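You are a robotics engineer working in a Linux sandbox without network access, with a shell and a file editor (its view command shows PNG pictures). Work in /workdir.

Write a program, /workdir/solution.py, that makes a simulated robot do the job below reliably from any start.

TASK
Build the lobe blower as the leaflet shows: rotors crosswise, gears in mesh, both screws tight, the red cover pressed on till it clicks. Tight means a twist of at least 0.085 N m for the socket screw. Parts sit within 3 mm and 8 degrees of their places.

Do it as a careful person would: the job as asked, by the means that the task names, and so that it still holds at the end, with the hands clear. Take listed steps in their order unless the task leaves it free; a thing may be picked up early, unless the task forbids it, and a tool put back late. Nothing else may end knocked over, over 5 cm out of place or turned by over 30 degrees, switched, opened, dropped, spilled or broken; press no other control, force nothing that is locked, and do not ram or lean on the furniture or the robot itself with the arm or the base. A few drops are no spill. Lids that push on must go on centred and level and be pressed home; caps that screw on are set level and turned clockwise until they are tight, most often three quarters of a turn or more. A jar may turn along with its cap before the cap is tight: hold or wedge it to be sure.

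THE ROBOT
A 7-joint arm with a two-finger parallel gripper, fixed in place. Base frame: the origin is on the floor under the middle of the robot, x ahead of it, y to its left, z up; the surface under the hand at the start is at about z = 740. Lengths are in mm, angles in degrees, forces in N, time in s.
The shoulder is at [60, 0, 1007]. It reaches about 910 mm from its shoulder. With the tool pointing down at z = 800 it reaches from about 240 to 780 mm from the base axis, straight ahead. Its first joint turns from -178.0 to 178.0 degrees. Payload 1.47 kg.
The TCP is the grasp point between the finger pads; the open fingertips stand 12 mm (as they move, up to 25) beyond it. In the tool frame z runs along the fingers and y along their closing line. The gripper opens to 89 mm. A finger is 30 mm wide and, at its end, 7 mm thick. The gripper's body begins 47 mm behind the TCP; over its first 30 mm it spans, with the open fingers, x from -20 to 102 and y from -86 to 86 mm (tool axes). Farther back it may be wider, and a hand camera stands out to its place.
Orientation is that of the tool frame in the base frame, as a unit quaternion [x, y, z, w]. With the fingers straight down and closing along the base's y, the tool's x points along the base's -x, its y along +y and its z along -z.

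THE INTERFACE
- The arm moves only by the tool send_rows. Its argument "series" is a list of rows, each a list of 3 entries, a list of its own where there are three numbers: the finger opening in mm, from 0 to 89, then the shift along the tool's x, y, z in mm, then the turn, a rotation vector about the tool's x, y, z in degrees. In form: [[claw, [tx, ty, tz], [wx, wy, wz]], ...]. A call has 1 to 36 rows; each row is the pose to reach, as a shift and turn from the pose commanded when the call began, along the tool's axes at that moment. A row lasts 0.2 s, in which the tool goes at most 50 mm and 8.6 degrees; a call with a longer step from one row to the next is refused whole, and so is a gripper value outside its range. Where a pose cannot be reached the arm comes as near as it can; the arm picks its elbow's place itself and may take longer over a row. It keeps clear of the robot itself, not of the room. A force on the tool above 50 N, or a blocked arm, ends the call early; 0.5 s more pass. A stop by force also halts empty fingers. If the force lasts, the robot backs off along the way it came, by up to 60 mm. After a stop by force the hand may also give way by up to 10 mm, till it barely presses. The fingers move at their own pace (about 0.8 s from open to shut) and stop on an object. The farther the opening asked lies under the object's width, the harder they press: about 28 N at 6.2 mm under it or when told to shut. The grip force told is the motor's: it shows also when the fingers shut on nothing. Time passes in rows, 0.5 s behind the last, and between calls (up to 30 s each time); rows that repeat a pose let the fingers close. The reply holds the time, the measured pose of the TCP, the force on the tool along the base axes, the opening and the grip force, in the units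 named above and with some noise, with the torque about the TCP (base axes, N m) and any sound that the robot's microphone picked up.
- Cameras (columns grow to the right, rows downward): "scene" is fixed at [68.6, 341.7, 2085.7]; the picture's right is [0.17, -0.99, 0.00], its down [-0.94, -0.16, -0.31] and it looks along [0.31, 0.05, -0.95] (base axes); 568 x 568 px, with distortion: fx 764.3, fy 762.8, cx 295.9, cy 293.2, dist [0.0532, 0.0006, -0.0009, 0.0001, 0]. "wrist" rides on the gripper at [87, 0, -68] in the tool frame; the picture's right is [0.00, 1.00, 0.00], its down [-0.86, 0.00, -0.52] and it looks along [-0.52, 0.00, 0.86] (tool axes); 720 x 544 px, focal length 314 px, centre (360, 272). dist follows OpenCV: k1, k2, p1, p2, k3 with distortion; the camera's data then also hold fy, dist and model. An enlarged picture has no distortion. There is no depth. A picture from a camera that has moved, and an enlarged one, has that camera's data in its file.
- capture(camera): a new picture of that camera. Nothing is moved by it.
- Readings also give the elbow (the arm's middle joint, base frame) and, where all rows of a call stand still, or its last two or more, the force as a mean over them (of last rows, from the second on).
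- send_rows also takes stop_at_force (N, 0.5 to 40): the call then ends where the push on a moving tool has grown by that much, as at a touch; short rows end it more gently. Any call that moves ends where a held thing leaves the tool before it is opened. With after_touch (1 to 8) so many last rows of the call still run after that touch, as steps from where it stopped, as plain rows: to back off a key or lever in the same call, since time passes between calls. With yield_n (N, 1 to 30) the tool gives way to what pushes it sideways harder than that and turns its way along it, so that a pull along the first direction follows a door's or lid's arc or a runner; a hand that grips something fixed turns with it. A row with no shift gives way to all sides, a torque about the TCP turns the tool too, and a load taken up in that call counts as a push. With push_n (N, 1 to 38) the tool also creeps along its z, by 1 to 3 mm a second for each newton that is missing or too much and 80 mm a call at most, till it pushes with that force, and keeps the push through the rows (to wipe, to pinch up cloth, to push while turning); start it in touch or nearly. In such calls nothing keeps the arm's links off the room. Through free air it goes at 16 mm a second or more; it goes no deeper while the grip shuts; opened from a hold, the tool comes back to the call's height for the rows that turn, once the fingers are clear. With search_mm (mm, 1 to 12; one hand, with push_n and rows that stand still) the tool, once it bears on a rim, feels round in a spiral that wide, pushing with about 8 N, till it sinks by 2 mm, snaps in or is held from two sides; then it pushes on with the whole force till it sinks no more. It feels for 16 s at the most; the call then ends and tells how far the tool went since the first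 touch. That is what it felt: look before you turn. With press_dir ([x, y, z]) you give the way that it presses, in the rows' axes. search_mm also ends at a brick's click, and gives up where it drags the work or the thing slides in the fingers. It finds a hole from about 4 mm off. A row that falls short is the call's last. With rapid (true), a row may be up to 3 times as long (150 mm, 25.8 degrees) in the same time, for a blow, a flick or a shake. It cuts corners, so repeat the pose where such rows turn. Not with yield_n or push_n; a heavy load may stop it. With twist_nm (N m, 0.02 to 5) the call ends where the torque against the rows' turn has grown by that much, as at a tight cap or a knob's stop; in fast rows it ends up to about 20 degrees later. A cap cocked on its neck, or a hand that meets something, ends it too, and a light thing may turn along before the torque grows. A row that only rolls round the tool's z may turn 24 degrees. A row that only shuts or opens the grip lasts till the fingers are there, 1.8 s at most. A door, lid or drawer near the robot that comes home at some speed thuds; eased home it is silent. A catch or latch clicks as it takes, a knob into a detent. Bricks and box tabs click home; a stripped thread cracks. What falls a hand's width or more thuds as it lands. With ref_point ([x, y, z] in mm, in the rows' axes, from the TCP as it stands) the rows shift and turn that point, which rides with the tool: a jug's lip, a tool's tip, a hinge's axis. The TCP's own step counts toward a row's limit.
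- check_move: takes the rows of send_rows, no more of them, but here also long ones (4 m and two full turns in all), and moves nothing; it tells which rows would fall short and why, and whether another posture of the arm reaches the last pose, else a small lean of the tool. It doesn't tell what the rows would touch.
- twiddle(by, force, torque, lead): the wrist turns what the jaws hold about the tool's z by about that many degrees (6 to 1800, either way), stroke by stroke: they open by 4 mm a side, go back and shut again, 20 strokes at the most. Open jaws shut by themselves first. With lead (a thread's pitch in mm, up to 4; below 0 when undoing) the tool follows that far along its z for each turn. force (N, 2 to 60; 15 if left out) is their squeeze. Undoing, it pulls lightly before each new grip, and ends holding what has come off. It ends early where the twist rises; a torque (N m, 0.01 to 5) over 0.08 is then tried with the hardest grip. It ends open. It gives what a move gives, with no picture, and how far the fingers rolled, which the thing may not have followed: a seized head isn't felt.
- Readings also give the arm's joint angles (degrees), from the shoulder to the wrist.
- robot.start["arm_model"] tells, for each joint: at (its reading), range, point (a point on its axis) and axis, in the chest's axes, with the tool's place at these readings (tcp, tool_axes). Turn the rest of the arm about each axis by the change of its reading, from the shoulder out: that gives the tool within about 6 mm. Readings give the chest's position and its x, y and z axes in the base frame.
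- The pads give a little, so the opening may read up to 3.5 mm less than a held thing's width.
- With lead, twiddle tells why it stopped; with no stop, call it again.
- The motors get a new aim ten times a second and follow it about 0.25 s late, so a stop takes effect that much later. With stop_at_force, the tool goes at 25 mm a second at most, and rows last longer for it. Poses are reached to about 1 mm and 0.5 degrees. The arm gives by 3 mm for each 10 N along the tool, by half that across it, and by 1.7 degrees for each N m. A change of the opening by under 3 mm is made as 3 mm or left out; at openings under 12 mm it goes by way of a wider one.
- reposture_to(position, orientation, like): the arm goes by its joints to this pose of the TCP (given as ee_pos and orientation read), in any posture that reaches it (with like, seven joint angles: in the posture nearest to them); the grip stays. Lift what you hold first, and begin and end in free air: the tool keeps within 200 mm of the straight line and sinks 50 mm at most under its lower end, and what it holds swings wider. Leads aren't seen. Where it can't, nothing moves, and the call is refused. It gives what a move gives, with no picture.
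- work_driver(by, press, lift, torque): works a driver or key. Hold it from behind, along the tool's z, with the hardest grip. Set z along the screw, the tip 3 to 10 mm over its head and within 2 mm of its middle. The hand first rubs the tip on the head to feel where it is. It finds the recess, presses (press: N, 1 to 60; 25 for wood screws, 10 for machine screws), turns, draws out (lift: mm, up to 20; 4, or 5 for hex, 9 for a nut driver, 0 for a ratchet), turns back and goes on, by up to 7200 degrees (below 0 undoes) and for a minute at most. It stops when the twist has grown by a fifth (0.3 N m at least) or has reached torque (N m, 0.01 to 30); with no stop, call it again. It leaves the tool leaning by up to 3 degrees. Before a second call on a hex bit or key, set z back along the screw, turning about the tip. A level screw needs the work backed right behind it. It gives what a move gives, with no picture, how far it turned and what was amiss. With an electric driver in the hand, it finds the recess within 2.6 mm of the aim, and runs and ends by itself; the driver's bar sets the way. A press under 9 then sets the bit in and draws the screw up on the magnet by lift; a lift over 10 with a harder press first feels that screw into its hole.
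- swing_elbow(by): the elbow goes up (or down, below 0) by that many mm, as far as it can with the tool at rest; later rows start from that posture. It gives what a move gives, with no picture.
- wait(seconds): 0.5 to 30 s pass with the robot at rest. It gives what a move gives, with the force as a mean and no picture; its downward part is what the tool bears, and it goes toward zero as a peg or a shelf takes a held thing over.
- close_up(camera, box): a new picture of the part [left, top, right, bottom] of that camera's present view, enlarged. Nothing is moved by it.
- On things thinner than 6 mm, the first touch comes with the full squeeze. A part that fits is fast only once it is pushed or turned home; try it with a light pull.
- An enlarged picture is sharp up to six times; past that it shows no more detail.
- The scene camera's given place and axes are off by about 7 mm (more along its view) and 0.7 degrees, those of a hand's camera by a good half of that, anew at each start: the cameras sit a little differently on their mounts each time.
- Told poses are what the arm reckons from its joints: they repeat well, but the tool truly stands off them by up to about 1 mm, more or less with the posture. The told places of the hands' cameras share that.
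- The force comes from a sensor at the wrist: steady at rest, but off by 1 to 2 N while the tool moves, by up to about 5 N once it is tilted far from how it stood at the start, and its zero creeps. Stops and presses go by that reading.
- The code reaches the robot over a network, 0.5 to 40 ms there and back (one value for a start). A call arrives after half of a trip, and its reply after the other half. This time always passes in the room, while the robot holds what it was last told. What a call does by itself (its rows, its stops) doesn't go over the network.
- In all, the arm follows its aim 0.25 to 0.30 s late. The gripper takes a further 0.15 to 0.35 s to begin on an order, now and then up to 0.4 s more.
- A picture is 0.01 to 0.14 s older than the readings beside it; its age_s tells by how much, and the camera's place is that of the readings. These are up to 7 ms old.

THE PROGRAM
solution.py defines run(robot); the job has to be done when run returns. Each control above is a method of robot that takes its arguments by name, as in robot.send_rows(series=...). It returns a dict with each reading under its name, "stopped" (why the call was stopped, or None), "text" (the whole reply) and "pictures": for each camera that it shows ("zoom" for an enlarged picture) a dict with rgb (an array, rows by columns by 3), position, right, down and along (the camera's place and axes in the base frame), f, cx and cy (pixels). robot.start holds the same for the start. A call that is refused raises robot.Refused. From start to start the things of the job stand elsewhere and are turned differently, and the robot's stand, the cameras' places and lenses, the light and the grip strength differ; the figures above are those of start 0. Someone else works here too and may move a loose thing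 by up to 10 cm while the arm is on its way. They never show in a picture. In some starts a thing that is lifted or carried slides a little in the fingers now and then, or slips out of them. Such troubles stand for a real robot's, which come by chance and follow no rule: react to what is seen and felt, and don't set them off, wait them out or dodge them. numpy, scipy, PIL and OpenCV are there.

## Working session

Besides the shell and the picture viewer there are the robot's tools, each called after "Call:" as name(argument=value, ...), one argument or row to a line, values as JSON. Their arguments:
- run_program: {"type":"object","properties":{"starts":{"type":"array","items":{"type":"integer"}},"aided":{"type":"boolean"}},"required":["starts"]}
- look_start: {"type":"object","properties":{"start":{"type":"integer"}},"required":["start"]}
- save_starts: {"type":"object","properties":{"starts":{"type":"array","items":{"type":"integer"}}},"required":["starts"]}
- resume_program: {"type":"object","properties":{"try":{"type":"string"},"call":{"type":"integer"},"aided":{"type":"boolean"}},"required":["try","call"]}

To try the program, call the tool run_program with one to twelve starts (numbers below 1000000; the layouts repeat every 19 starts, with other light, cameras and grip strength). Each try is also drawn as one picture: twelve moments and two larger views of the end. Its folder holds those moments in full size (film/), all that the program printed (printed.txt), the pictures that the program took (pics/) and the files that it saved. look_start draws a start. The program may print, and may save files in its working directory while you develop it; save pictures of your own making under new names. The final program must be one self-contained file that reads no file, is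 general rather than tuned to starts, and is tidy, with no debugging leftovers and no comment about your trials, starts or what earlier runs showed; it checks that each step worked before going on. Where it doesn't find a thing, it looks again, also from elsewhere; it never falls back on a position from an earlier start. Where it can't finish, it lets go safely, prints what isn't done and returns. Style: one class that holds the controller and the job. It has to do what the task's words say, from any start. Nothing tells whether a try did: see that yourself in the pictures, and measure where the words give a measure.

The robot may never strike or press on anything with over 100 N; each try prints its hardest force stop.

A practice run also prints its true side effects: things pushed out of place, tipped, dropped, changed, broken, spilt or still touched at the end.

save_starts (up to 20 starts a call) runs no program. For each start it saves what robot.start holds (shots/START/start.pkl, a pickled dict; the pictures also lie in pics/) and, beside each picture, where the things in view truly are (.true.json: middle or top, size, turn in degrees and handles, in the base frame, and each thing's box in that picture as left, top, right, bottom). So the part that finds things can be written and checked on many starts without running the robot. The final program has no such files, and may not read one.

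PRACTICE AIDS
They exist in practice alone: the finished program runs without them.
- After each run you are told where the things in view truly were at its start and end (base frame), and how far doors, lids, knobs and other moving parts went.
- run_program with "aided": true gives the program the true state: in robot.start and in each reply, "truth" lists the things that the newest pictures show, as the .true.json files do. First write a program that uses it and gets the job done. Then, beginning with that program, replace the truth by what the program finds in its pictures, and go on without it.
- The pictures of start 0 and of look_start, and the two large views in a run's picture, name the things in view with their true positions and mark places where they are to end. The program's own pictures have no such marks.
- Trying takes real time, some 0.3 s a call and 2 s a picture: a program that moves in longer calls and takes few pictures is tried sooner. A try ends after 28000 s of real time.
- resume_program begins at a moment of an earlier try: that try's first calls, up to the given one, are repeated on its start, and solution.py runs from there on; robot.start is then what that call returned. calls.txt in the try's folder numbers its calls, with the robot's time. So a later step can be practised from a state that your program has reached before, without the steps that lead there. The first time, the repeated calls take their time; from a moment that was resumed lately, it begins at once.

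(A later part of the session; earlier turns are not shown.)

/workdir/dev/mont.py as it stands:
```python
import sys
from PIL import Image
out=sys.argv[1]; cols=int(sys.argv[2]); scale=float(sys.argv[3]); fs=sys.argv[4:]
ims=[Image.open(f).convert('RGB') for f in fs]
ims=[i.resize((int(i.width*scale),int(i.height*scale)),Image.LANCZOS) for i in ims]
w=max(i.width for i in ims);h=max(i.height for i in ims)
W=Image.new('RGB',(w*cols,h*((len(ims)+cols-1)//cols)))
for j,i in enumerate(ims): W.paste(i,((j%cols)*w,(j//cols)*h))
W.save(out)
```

View /workdir/pics/m1.png

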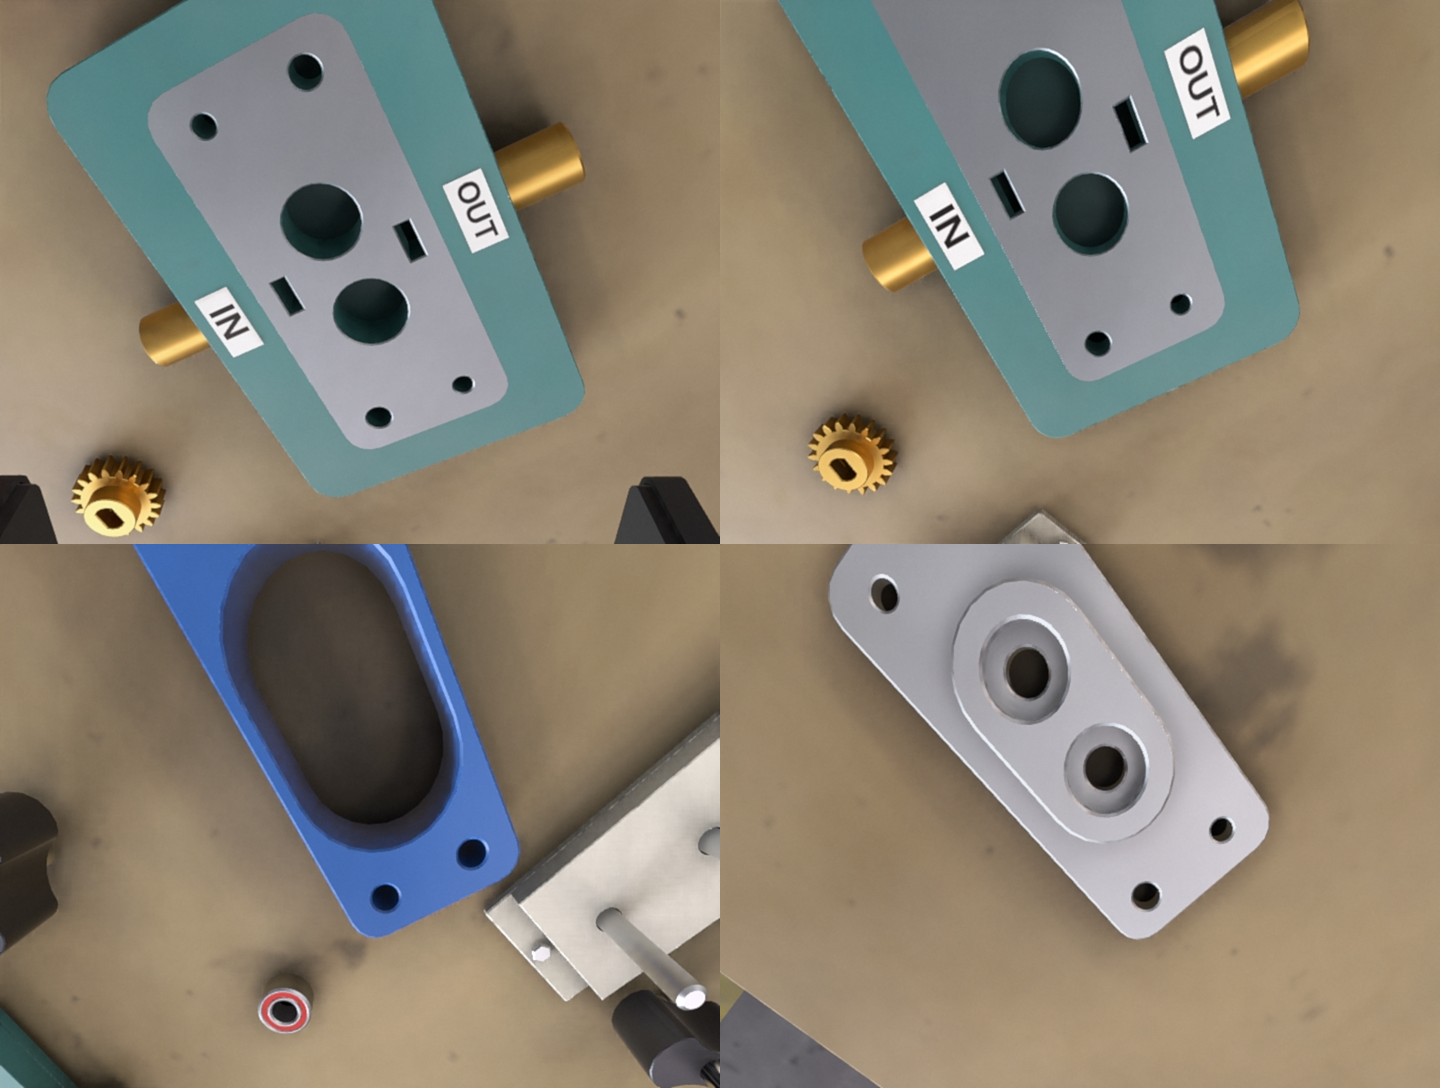

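View /workdir/pics/m2.png

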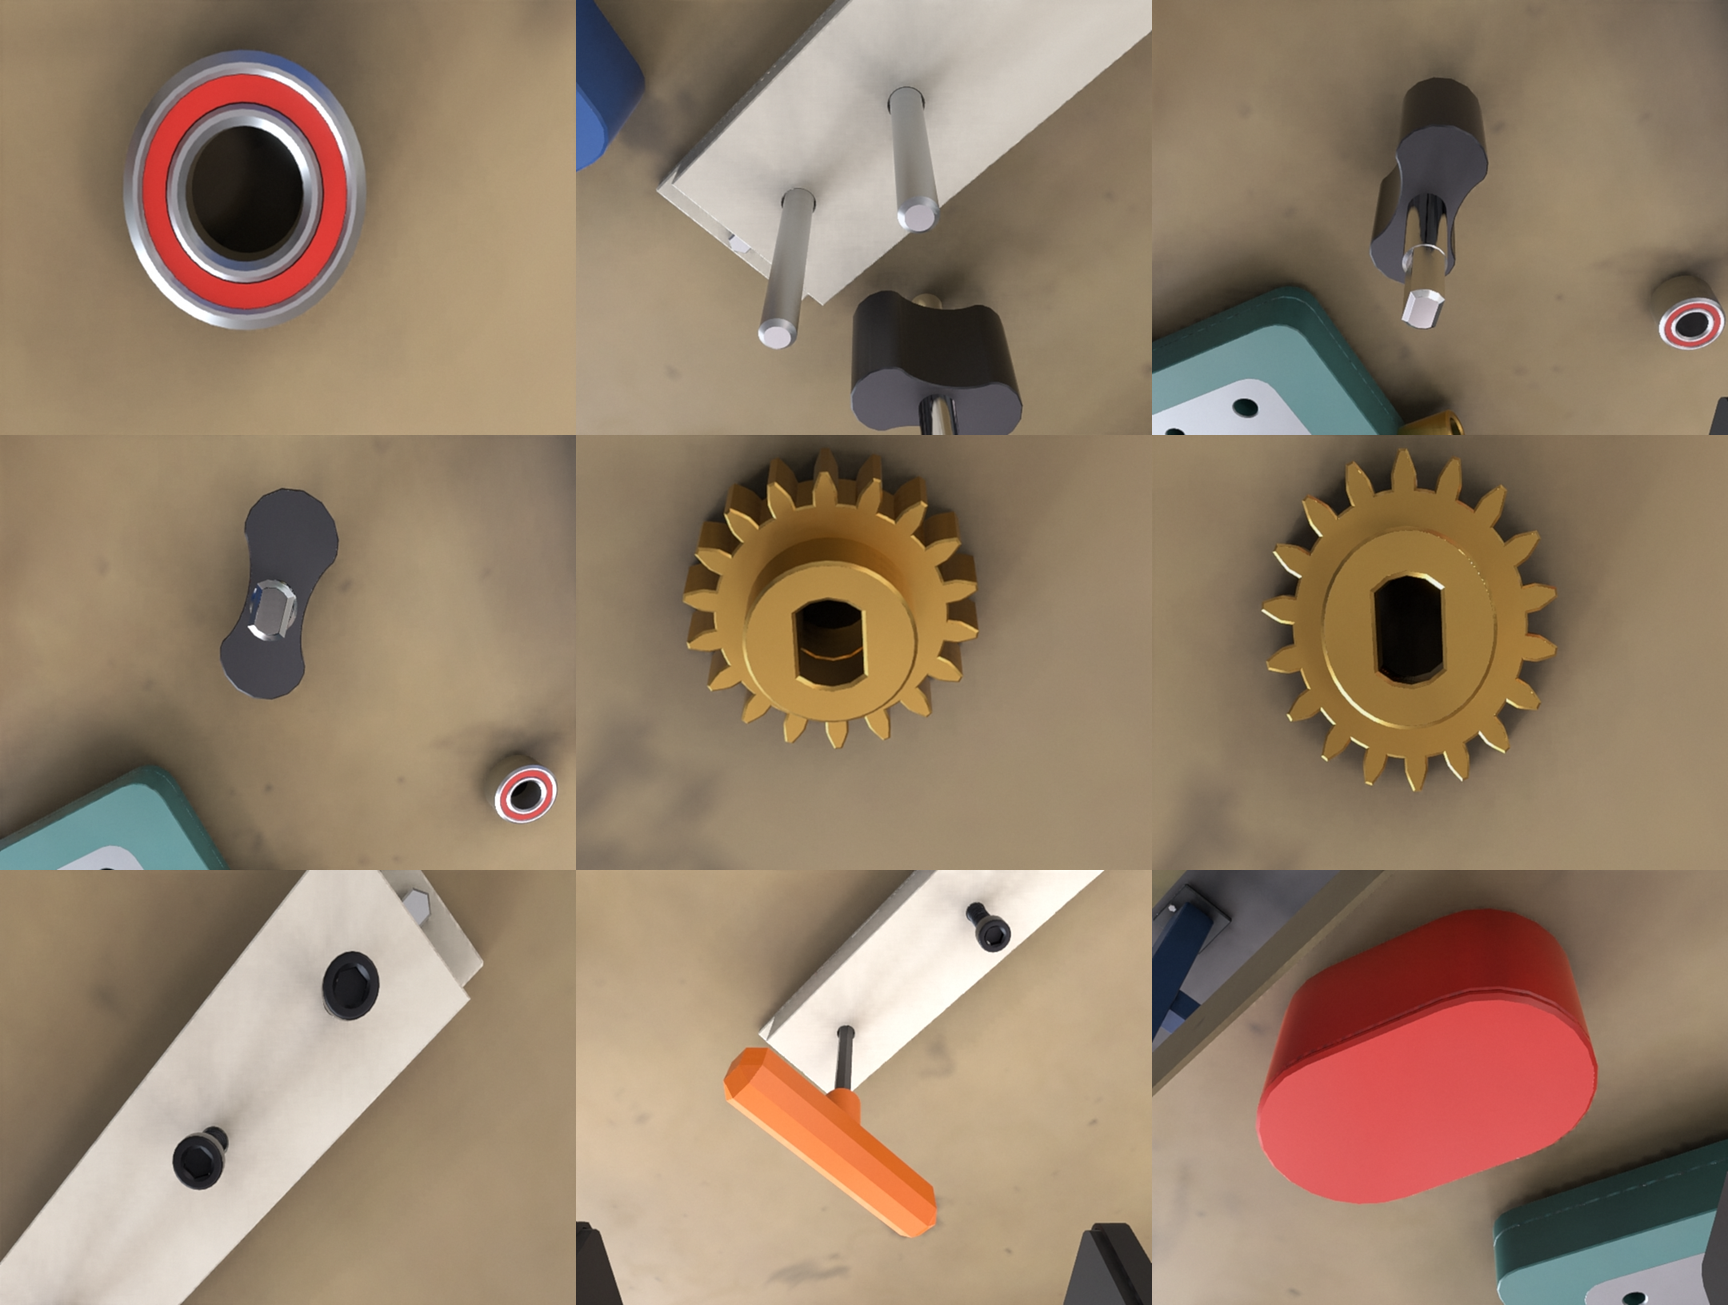

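```bash
cd /workdir && cat runs/003_start5/calls.txt | tail -12; cat > dev/kin_t.py <<'E'
import pickle, numpy as np
from scipy.spatial.transform import Rotation as Rot
np.set_printoptions(precision=3,suppress=True)
def fk(m,q):
    R=np.eye(3); t=np.zeros(3); pts=[];axs=[]
    for a,p,q0,qi in zip(m['axis'],m['point'],m['at'],q):
        a=np.array(a);a=a/np.linalg.norm(a);p=np.array(p)
        pts.append(R@p+t);axs.append(R@a)
        Q=Rot.from_rotvec(a*np.radians(qi-q0)).as_matrix()
        t=R@(p-Q@p)+t; R=R@Q
    return R@np.array(m['tcp'])+t, R@np.array(m['tool_axes']).T,np.array(pts),np.array(axs)
for i in [0,1,11,5]:
    d=pickle.load(open(f'shots/{i}/start.pkl','rb')); m=d['arm_model']
    p,R,pts,axs=fk(m,np.zeros(7)); print(p,R.ravel()); print(np.c_[pts,axs])
for i in range(19):
    d=pickle.load(open(f'shots/{i}/start.pkl','rb')); w=d['pictures']['wrist']
    C=np.array([w['right'],w['down'],w['along']]).T
    Rn=np.array([[0,1,0],[-.8562,0,-.5166],[-.5166,0,.8562]]).T
    Rt=C@Rn.T
    Rm=np.array(d['arm_model']['tool_axes']).T
    print(i,Rt.T@(w['position']-np.array(d['ee_pos'])), Rot.from_matrix(Rm.T@Rt).as_rotvec(degrees=True), np.array(d['arm_model']['tcp'])+d['chest position']-d['ee_pos'])
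E
python3 dev/kin_t.py; python3 dev/mont.py pics/m1.png 3 0.8 shots/{0,1,2,3,4,6}/pics/000_wrist.png
```

```text
49 54.0 s send_rows
50 55.4 s send_rows
51 56.5 s send_rows
52 56.6 s close_up
53 57.8 s send_rows
54 57.8 s close_up
55 59.3 s send_rows
56 62.8 s send_rows
57 64.0 s send_rows
58 64.0 s close_up
59 65.2 s send_rows
60 65.2 s close_up
[-40.983  -0.033 882.25 ] [-1.  0.  0. -0. -1. -0.  0. -0.  1.]
[[ 60.      0.      0.      0.      0.      1.   ]
 [ 60.      0.      0.      0.      1.      0.   ]
 [ 59.961  -0.019 292.997   0.      0.      1.   ]
 [112.539  -0.003 293.033   0.      1.      0.   ]
 [ 35.102  -0.066 635.536  -0.     -0.      1.   ]
 [ 35.102  -0.066 635.536   0.      1.      0.   ]
 [-40.901  -0.066 732.45    0.     -0.      1.   ]]
[-40.768  -0.024 882.298] [-1.  0.  0. -0. -1. -0.  0. -0.  1.]
[[ 60.      0.      0.      0.      0.      1.   ]
 [ 60.      0.      0.     -0.      1.      0.   ]
 [ 60.015   0.066 292.957   0.      0.      1.   ]
 [112.553   0.017 292.953  -0.      1.      0.   ]
 [ 35.039   0.031 635.493  -0.      0.      1.   ]
 [ 35.039   0.031 635.493  -0.      1.     -0.   ]
 [-40.857   0.04  732.498   0.     -0.      1.   ]]
[-40.984   0.102 882.314] [-1.  0. -0. -0. -1.  0. -0.  0.  1.]
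[[ 60.      0.      0.      0.      0.      1.   ]
 [ 60.      0.      0.     -0.      1.      0.   ]
 [ 59.937  -0.007 293.003  -0.      0.      1.   ]
 [112.464  -0.048 293.045  -0.      1.     -0.   ]
 [ 34.981   0.025 635.551  -0.      0.      1.   ]
 [ 34.981   0.025 635.551  -0.      1.     -0.   ]
 [-41.018   0.015 732.514  -0.      0.      1.   ]]
[-41.232   0.008 882.37 ] [-1. -0. -0.  0. -1. -0. -0. -0.  1.]
[[ 60.      0.      0.      0.      0.      1.   ]
 [ 60.      0.      0.     -0.      1.      0.   ]
 [ 59.94    0.02  293.044  -0.      0.      1.   ]
 [112.428   0.017 293.023   0.      1.      0.   ]
 [ 34.884   0.004 635.626  -0.      0.      1.   ]
 [ 34.884   0.004 635.626   0.      1.      0.   ]
 [-41.133  -0.003 732.57   -0.     -0.      1.   ]]
0 [ 87.431   0.581 -66.89 ] [ 0.011 -0.025  0.07 ] [-0.1 -0.2  0. ]
1 [ 87.679   0.12  -67.351] [-0.043 -0.089  0.003] [-0.1  0.2  0.2]
2 [ 87.708   0.823 -66.686] [-0.048  0.025 -0.032] [-0.3 -0.3 -0.1]
3 [ 86.833  -0.875 -67.289] [-0.067 -0.093 -0.11 ] [ 0.3 -0.2  0. ]
4 [ 85.948   0.926 -66.737] [-0.012  0.047  0.074] [-0.2 -0.1  0. ]
5 [ 86.643   1.446 -67.168] [-0.046 -0.058 -0.051] [0.  0.  0.1]
6 [ 85.711  -0.613 -67.214] [-0.016 -0.066 -0.06 ] [ 0.  -0.2  0. ]
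7 [ 87.395   0.14  -67.208] [-0.104 -0.011 -0.027] [-0.  -0.2  0. ]
8 [ 85.171   0.643 -66.727] [ 0.015 -0.032  0.025] [0.3 0.2 0.1]
9 [ 86.206   1.207 -67.218] [-0.006 -0.074  0.063] [ 0.1 -0.2  0. ]
10 [ 87.501  -0.84  -66.655] [-0.037 -0.035 -0.04 ] [ 0.   0.1 -0.3]
11 [ 86.668  -1.463 -66.829] [-0.016  0.002  0.128] [ 0.   0.1 -0.1]
12 [ 86.071  -1.213 -66.937] [ 0.086 -0.06  -0.081] [ 0.1 -0.2  0. ]
13 [ 87.265   1.445 -67.048] [-0.021 -0.025 -0.128] [0.  0.2 0. ]
14 [ 87.942  -0.292 -66.88 ] [ 0.025 -0.011  0.002] [-0.3 -0.3  0. ]
15 [ 87.417  -0.224 -67.21 ] [ 0.132 -0.106  0.046] [-0.   0.  -0.1]
16 [ 86.874  -1.665 -66.792] [ 0.092  0.067 -0.033] [ 0.1 -0.2 -0.2]
17 [ 86.383   0.861 -67.037] [ 0.031 -0.009  0.04 ] [0.  0.1 0.1]
18 [ 86.792   1.135 -66.929] [ 0.009 -0.07  -0.006] [ 0.  -0.2  0. ]
```

View /workdir/pics/m1.png

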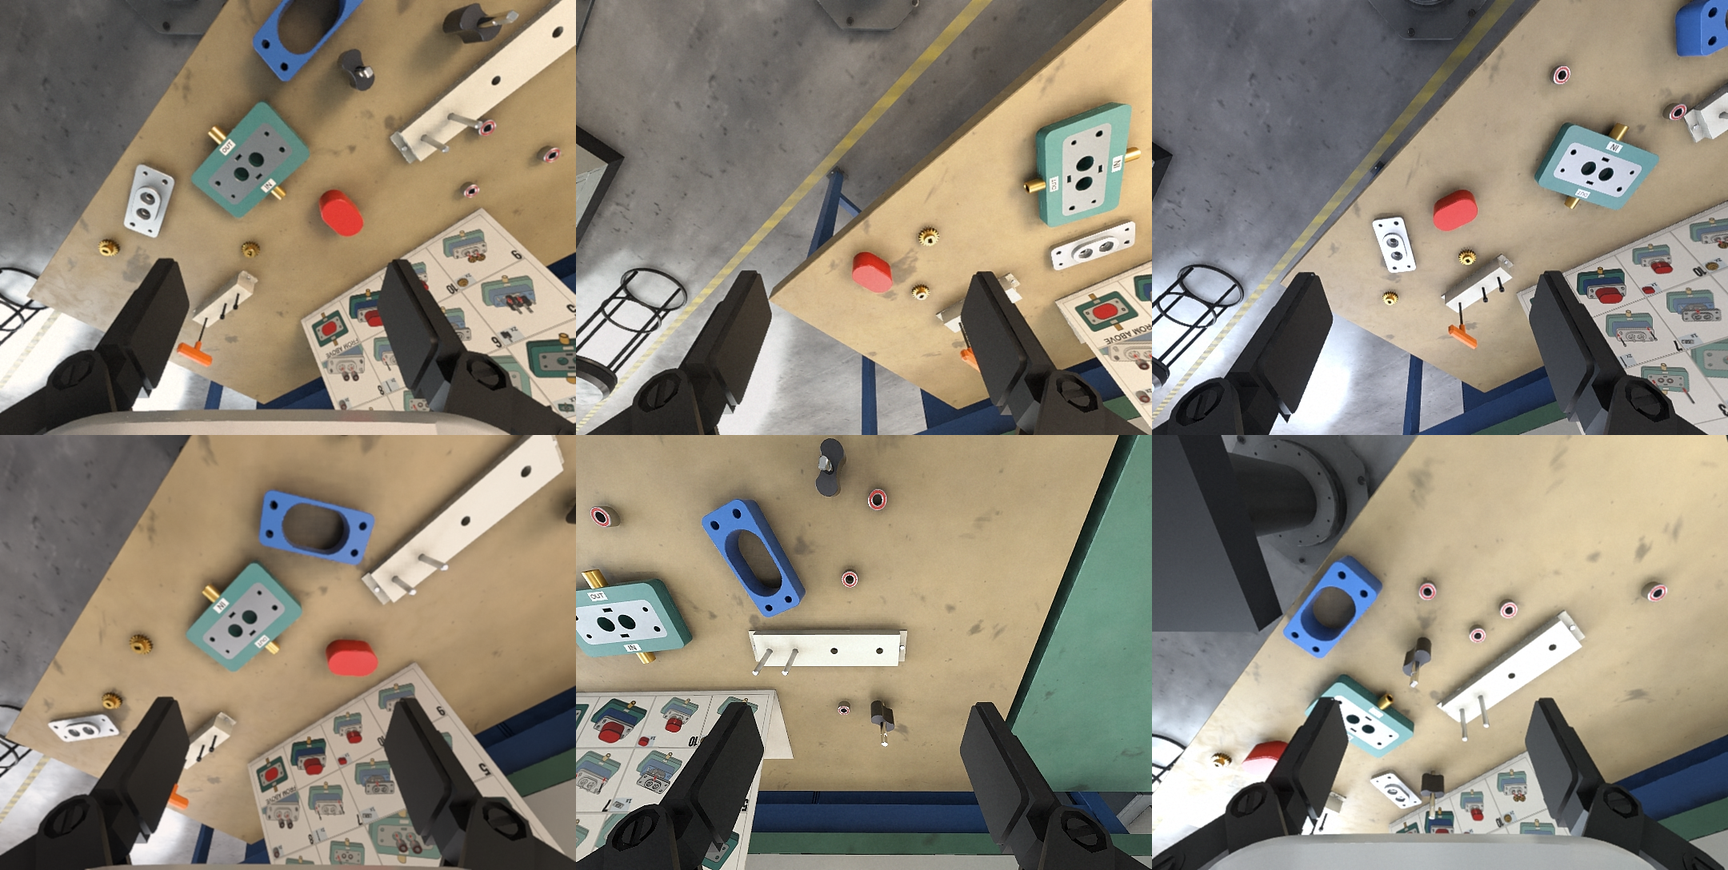

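```bash
cd /workdir && python3 - <<'E'
import json,numpy as np
for i in range(19):
    t=json.load(open(f'/workdir/shots/{i}/pics/000_scene.true.json'))['things']
    out=[]
    for x in t:
        c=np.array(x['centre']); r=np.hypot(c[0]-60,c[1]); az=np.degrees(np.arctan2(c[1],c[0]-60))
        if r>690 or r<310 or 'base' in x['name']:
            s=f"{x['name'].split()[-1] if 'base' not in x['name'] and 'head' not in x['name'] else x['name'].split()[-2]} r={r:.0f}"
            if any(k in x['name'] for k in ['casing','plate','cover','lobe']): s+=f" rel={(x['yaw']-az+90)%180-90:.0f}"
            out.append(s)
    C=np.array([x['centre'][:2] for x in t]); D=np.linalg.norm(C[:,None]-C[None],axis=2)+np.eye(len(C))*1e3
    for a in range(len(t)):
        for b in range(len(t)):
            if t[a]['name']==t[b]['name'] and t[a]['name'] in('dowel pin','socket screw'): D[a,b]=1e3
    a,b=np.unravel_index(D.argmin(),D.shape)
    print(i,'; '.join(out),'| min',round(D.min()),t[a]['name'],t[b]['name'])
E
cat > dev/lib0.py <<'E'
import numpy as np, cv2, time, os, pickle
from scipy.spatial.transform import Rotation as Rot
np.set_printoptions(precision=3,suppress=True,linewidth=200)
def down(yaw,lean=0,roll=0):
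    """yaw: azimuth of the tool's x (camera side)"""
    return Rot.from_euler('z',yaw,degrees=True)*Rot.from_quat([1,0,0,0])*Rot.from_euler('y',lean,degrees=True)*Rot.from_euler('x',roll,degrees=True)
AX=np.array([[0,0,1],[0,1,0]]*3+[[0,0,1]],float)
PT=np.array([[60,0,1007],[60,0,1007],[60,0,1300],[112.5,0,1300],[35,0,1642.5],[35,0,1642.5],[-41,0,1739.5]])
def fk(q):
    R=np.eye(3); t=np.zeros(3); pts=[];axs=[]
    for a,p,qi in zip(AX,PT,q):
        pts.append(R@p+t);axs.append(R@a)
        Q=cv2.Rodrigues(a*np.radians(qi))[0]
        t=R@(p-Q@p)+t; R=R@Q
    return R@np.array([-41,0,1889.3])+t, R@np.diag([-1.,-1,1]),np.array(pts),np.array(axs)
def ik(p,R):
    R=R.as_matrix(); az=np.degrees(np.arctan2(p[1],p[0]-60))
    q=np.array([az,20,0,95,0,65,0.]); yaw=np.degrees(np.arctan2(R[1,1],R[0,1]))+90
    q[6]=(az-yaw+180)%360-180
    idx=[0,1,3,4,5,6]
    for it in range(60):
        t,Q,pts,axs=fk(q); e=np.r_[p-t,Rot.from_matrix(R@Q.T).as_rotvec()*300]
        if np.linalg.norm(e)<.01: break
        J=np.r_[np.cross(axs,t-pts).T,axs.T*300][:,idx]
        d=np.linalg.solve(J.T@J+np.eye(6)*20,J.T@e); d*=min(1,.3/abs(d).max()); q[idx]+=np.degrees(d)
    q[6]=(q[6]+180)%360-180
    return q,np.linalg.norm(e)
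class Arm:
    def __init__(s,robot):
        s.robot=robot; s.r=robot.start; s.log=[]
        s.p=np.array(s.r['ee_pos'],float); s.R=Rot.from_quat(s.r['orientation']); s.claw=min(89,max(0,s.r['opening']))
    def rows(s,p,R,claw,step=40,astep=8):
        d=s.R.inv().apply(np.array(p,float)-s.p); w=(s.R.inv()*R).as_rotvec(degrees=True)
        n=int(max(1,np.ceil(np.linalg.norm(d)/step),np.ceil(np.linalg.norm(w)/astep)))
        return [[claw,list(map(float,d*k/n)),list(map(float,w*k/n))] for k in range(1,n+1)]
    def show(s,tag):
        r=s.r; e=np.array(r['ee_pos'])-s.p; w=(Rot.from_quat(r['orientation'])*s.R.inv()).as_rotvec(degrees=True)
        print(tag,'t',r['t'],'p',r['ee_pos'],'err',e,w,'F',r['wrist_force'],r['wrist_torque'],'op',r['opening'],r['gripper_force'],'q',r['joint angles'],r['stopped'],r['text'].split('t: ')[0][:300])
    def post(s,p,R):
        p=np.array(p,float); q,e=ik(p,R)
        s.r=s.robot.reposture_to(position=list(map(float,p)),orientation=list(map(float,R.as_quat())),like=list(map(float,q)))
        s.p,s.R=p,R
        return s.r
    def go(s,p=None,R=None,claw=None,step=40,astep=8,hold=1,**kw):
        p=s.p if p is None else np.array(p,float); R=s.R if R is None else R
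        if claw is not None: s.claw=claw
        rows=s.rows(p,R,s.claw,step,astep)
        rows+= [rows[-1]]*hold
        if len(rows)>36:
            s.go((s.p+p)/2, s.R*Rot.from_rotvec((s.R.inv()*R).as_rotvec()/2),None,step,astep,0,**kw)
            return s.go(p,R,None,step,astep,hold,**kw)
        s.r=s.robot.send_rows(series=rows,**kw)
        if s.r['stopped'] or kw.get('push_n'):
            s.p=np.array(s.r['ee_pos']); s.R=Rot.from_quat(s.r['orientation'])
        else: s.p,s.R=p,R
        return s.r
    def px(s,pic,P):
        d=np.array(P,float)-pic['position']; z=d@pic['along']
        return np.array([pic['cx']+pic['f']*(d@pic['right'])/z,pic['cy']+pic['f']*(d@pic['down'])/z]),z
    def keep(s,r,cam,tag):
        pic=r['pictures'][cam]; s.log.append((tag,dict(pic),{k:v for k,v in r.items() if k!='pictures'},{k:v for k,v in s.r.items() if k!='pictures'})); return pic
    def cap(s,tag,cam='wrist'):
        return s.keep(s.robot.capture(camera=cam),cam,tag)
    def zoom(s,P,half,tag=''):
        R=Rot.from_quat(s.r['orientation']); p=np.array(s.r['ee_pos'])
        pic=dict(position=p+R.apply([87,0,-68]),right=R.apply([0,1,0]),down=R.apply([-.8557,0,-.5175]),along=R.apply([-.5175,0,.8557]),f=313.5,cx=360,cy=272)
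        (u,v),z=s.px(pic,P); h=half*313.5/z
        box=[int(max(0,u-h*720/544)),int(max(0,v-h)),int(min(720,u+h*720/544)),int(min(544,v+h))]
        return s.keep(s.robot.close_up(camera='wrist',box=box),'zoom',tag)
    def save(s): pickle.dump(s.log,open('log.pkl','wb'))
E
cat > dev/e2.py <<'E'
def run(robot):
    a=Arm(robot)
    B=np.array([457,210,765.]); az=28
    t=time.time(); a.post([420,190,900],down(az)); a.show('post'); print(time.time()-t, a.r['text'])
    a.go(); a.show('zero')
    a.go(); a.show('zero')
    for d in [[.3,0,0],[.3,0,0],[-.3,0,0],[0,.2,0],[0,0,-.2],[1,1,1]]:
        a.go(a.p+d); a.show(str(d))
    t=time.time();a.r=robot.wait(seconds=1); a.show('wait'); print(time.time()-t)
    # calibration views
    for yaw in [az,az+90,az-90,az+160]:
        R=down(yaw); p=B+[0,0,110]-R.apply([20,0,0])
        a.post(p,R); a.show('cal'); a.zoom(B,85,'cal')
    for d in [[-70,0,0],[0,60,0],[0,-60,0],[0,0,80],[0,0,-50]]:
        R=down(az); p=B+[0,0,110]-R.apply([20,0,0])+d
        a.post(p,R); a.show('cal'); a.zoom(B,85,'cal')
    for yaw,lean in [(az,30),(az+90,30),(az-90,30),(az,-20)]:
        R=down(yaw,lean); p=B-R.apply([0,0,100])
        p=B-R.apply([-.5175,0,.8557])*200-R.apply([87,0,-68])
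        a.post(p,R); a.show('cal'); a.zoom(B,85,'cal')
    # fingers over bare table
    a.post([430,60,900],down(0)); 
    for c in [89,70,50,30,20,10,0]:
        a.go(claw=c,hold=5); a.show(f'claw{c}'); a.cap(f'claw{c}')
        a.keep(robot.close_up(camera='wrist',box=[240,280,480,460]),'zoom',f'clawz{c}')
    a.go([430,60,790]); a.show('low')
    for c in [0,10,22,46,58,89]:
        a.go(claw=c,hold=5)
        a.go([430,60,745],step=3,stop_at_force=4); a.show(f'touch{c}')
        a.go(); a.show('zero')
        a.go([430,60,775]); a.show('up')
    a.save()
E
cat dev/lib0.py dev/e2.py > solution.py
```

```text
0 base r=486 rel=-84; bearing r=713; bearing r=775; bearing r=829; screw r=694; screw r=710 | min 60 sealed bearing dowel pin
1 base r=495 rel=-15; casing r=853 rel=59; rotor r=703 rel=-66; screw r=694; screw r=710 | min 55 sealed bearing sealed bearing
2 base r=481 rel=36; gear r=699 | min 61 sealed bearing dowel pin
3 base r=497 rel=-73; head r=696 rel=-68; rotor r=706 rel=-64; screw r=696; screw r=718 | min 54 sealed bearing sealed bearing
4 base r=409 rel=-83; bearing r=279; rotor r=696 rel=13; gear r=235 | min 56 sealed bearing lobe rotor
5 base r=449 rel=-2; cover r=295 rel=-85 | min 59 lobe rotor dowel pin
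6 base r=430 rel=-9; bearing r=745 | min 53 sealed bearing sealed bearing
7 base r=539 rel=35; bearing r=271; rotor r=712 rel=-79 | min 70 sealed bearing dowel pin
8 base r=505 rel=0; gear r=734; bearing r=797; screw r=694; screw r=710 | min 62 timing gear socket screw
9 base r=414 rel=14 | min 51 lobe rotor sealed bearing
10 base r=520 rel=88 | min 64 lobe rotor timing gear
11 base r=559 rel=-90 | min 50 sealed bearing sealed bearing
12 base r=519 rel=2; casing r=716 rel=82; bearing r=712; rotor r=828 rel=-53; screw r=715; screw r=733 | min 76 rotor casing dowel pin
13 base r=681 rel=-65; screw r=715; screw r=733; cover r=773 rel=-8 | min 77 dowel pin lobe rotor
14 base r=503 rel=17; gear r=756; gear r=742 | min 43 sealed bearing sealed bearing
15 base r=409 rel=81; casing r=254 rel=-40; bearing r=283; bearing r=231 | min 57 sealed bearing sealed bearing
16 base r=401 rel=73; bearing r=748 | min 70 timing gear gear cover
17 base r=566 rel=-86; rotor r=714 rel=-8; screw r=696; screw r=718 | min 64 dowel pin sealed bearing
18 base r=408 rel=-21; rotor r=737 rel=38 | min 78 sealed bearing sealed bearing
```

Call:
run_program(
  starts=[5],
)

```text
start 5: the program ran to its end; ended at 104 s after 83 calls; force stops 0; side effects: none; picture: runs/004_start5/film.png
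truly, at the start (base frame, mm): blower base plate middle [457.0, 210.0, 752.0], turned 26.0 degrees; rotor casing middle [264.0, 379.0, 758.0], turned 28.0 degrees; head plate middle [671.0, -82.0, 749.0], turned 43.0 degrees; sealed bearing middle [324.0, 614.0, 747.0], turned -56.0 degrees; sealed bearing middle [374.0, 352.0, 747.0], turned 28.0 degrees; dowel pin middle [304.0, 502.0, 781.0], turned -45.0 degrees; lobe rotor middle [378.0, 511.0, 785.0], turned -101.0 degrees; timing gear middle [522.0, 30.0, 748.0], turned -178.0 degrees; sealed bearing middle [194.0, 303.0, 747.0], turned -169.0 degrees; sealed bearing middle [122.0, 464.0, 747.0], turned 66.0 degrees; dowel pin middle [332.0, 474.0, 781.0], turned -45.0 degrees; lobe rotor middle [313.0, 263.0, 785.0], turned 164.0 degrees; timing gear middle [566.0, 118.0, 748.0], turned -154.0 degrees; socket screw middle [633.0, 187.0, 775.0], turned -45.0 degrees; socket screw middle [661.0, 159.0, 775.0], turned -45.0 degrees; gear cover middle [333.0, 112.0, 759.0], turned 117.0 degrees
truly, at the end (base frame, mm): blower base plate middle [457.0, 210.0, 752.0], turned 26.0 degrees; rotor casing middle [264.0, 379.0, 758.0], turned 28.0 degrees; head plate middle [671.0, -82.0, 749.0], turned 43.0 degrees; sealed bearing middle [324.0, 614.0, 747.0], turned -56.0 degrees; sealed bearing middle [374.0, 352.0, 747.0], turned 28.0 degrees; dowel pin middle [304.0, 502.0, 781.0], turned -45.0 degrees; lobe rotor middle [378.0, 511.0, 785.0], turned -101.0 degrees; timing gear middle [522.0, 30.0, 748.0], turned -178.0 degrees; sealed bearing middle [194.0, 303.0, 747.0], turned -169.0 degrees; sealed bearing middle [122.0, 464.0, 747.0], turned 66.0 degrees; dowel pin middle [332.0, 474.0, 781.0], turned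 -45.0 degrees; lobe rotor middle [313.0, 263.0, 785.0], turned 164.0 degrees; timing gear middle [566.0, 118.0, 748.0], turned -154.0 degrees; socket screw middle [633.0, 187.0, 775.0], turned -45.0 degrees; socket screw middle [661.0, 159.0, 775.0], turned -45.0 degrees; gear cover middle [333.0, 112.0, 759.0], turned 117.0 degrees
. 0. 0.] F [-0.2, 0.0, 0.3] [0.01, -0.04, 0.0] op 22.1 0.0 q [9.1, 6.8, 0.2, 148.7, -0.1, 24.5, 9.4] stopped in row 5: the force on the tool changed by as much as was asked; the commanded pose now lies on the row's line, as far along as the tool got 
zero t 84.7 p [430.1, 60.4, 765.2] err [0. 0. 0.] [0. 0. 0.] F [0.0, -0.2, 0.2] [0.04, -0.02, 0.0] op 22.1 0.0 q [9.1, 6.8, 0.2, 148.7, -0.1, 24.5, 9.4] None 
up t 85.7 p [429.8, 60.1, 774.7] err [-0.2  0.1 -0.3] [0. 0. 0.] F [-0.2, 0.1, -0.4] [-0.02, -0.03, -0.01] op 22.1 0.0 q [9.1, 5.0, 0.2, 148.7, -0.1, 26.4, 9.4] None 
touch46 t 89.6 p [429.4, 59.7, 763.3] err [0. 0. 0.] [0. 0. 0.] F [-0.5, 0.2, 0.7] [-0.03, -0.05, 0.0] op 46.0 0.5 q [9.0, 7.0, 0.2, 148.9, -0.1, 24.1, 9.3] stopped in row 6: the force on the tool changed by as much as was asked; the commanded pose now lies on the row's line, as far along as the tool got 
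zero t 90.5 p [429.5, 59.8, 763.3] err [0.1 0.1 0. ] [0. 0. 0.] F [-0.6, 0.2, -0.1] [-0.04, -0.06, 0.0] op 46.0 0.0 q [9.0, 7.1, 0.2, 148.9, -0.1, 24.1, 9.3] None 
up t 91.5 p [430.4, 60.4, 775.4] err [0.4 0.4 0.4] [ 0.    -0.115  0.   ] F [-0.2, 0.2, -0.7] [-0.03, -0.03, 0.0] op 46.0 0.2 q [9.0, 4.9, 0.2, 148.6, -0.1, 26.5, 9.4] None 
touch58 t 95.5 p [430.5, 60.7, 761.3] err [0. 0. 0.] [0. 0. 0.] F [-0.6, -0.6, 0.7] [0.08, -0.03, 0.01] op 58.0 0.1 q [9.0, 7.6, 0.3, 148.7, -0.1, 23.8, 9.4] stopped in row 7: the force on the tool changed by as much as was asked; the commanded pose now lies on the row's line, as far along as the tool got 
zero t 96.5 p [430.5, 60.7, 761.3] err [0. 0. 0.] [0. 0. 0.] F [-0.2, -0.2, -0.1] [0.02, -0.04, -0.01] op 58.0 0.1 q [9.0, 7.6, 0.2, 148.7, -0.1, 23.8, 9.4] None 
up t 97.5 p [429.7, 59.5, 775.1] err [-0.3 -0.5  0.1] [0. 0. 0.] F [-0.5, -0.1, -0.6] [0.02, -0.07, 0.0] op 58.0 0.1 q [8.9, 4.8, 0.2, 148.9, -0.1, 26.3, 9.3] None 
touch89 t 102.3 p [429.8, 59.5, 751.9] err [0. 0. 0.] [0. 0. 0.] F [-0.5, 0.0, 0.7] [-0.01, -0.07, -0.01] op 88.8 0.1 q [8.9, 9.2, 0.3, 148.9, -0.1, 21.9, 9.3] stopped in row 10: the force on the tool changed by as much as was asked; the commanded pose now lies on the row's line, as far along as the tool got 
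zero t 103.3 p [429.7, 59.5, 751.9] err [-0.1  0.   0. ] [0. 0. 0.] F [-0.5, 0.0, 0.4] [0.02, -0.09, -0.01] op 88.8 0.4 q [8.9, 9.2, 0.2, 148.9, -0.1, 21.9, 9.3] None 
up t 104.5 p [430.5, 60.2, 775.1] err [0.5 0.2 0.1] [0. 0. 0.] F [-0.3, -0.4, -0.4] [0.07, -0.04, 0.0] op 88.8 0.1 q [8.9, 5.0, 0.3, 148.7, -0.1, 26.4, 9.4] None
```

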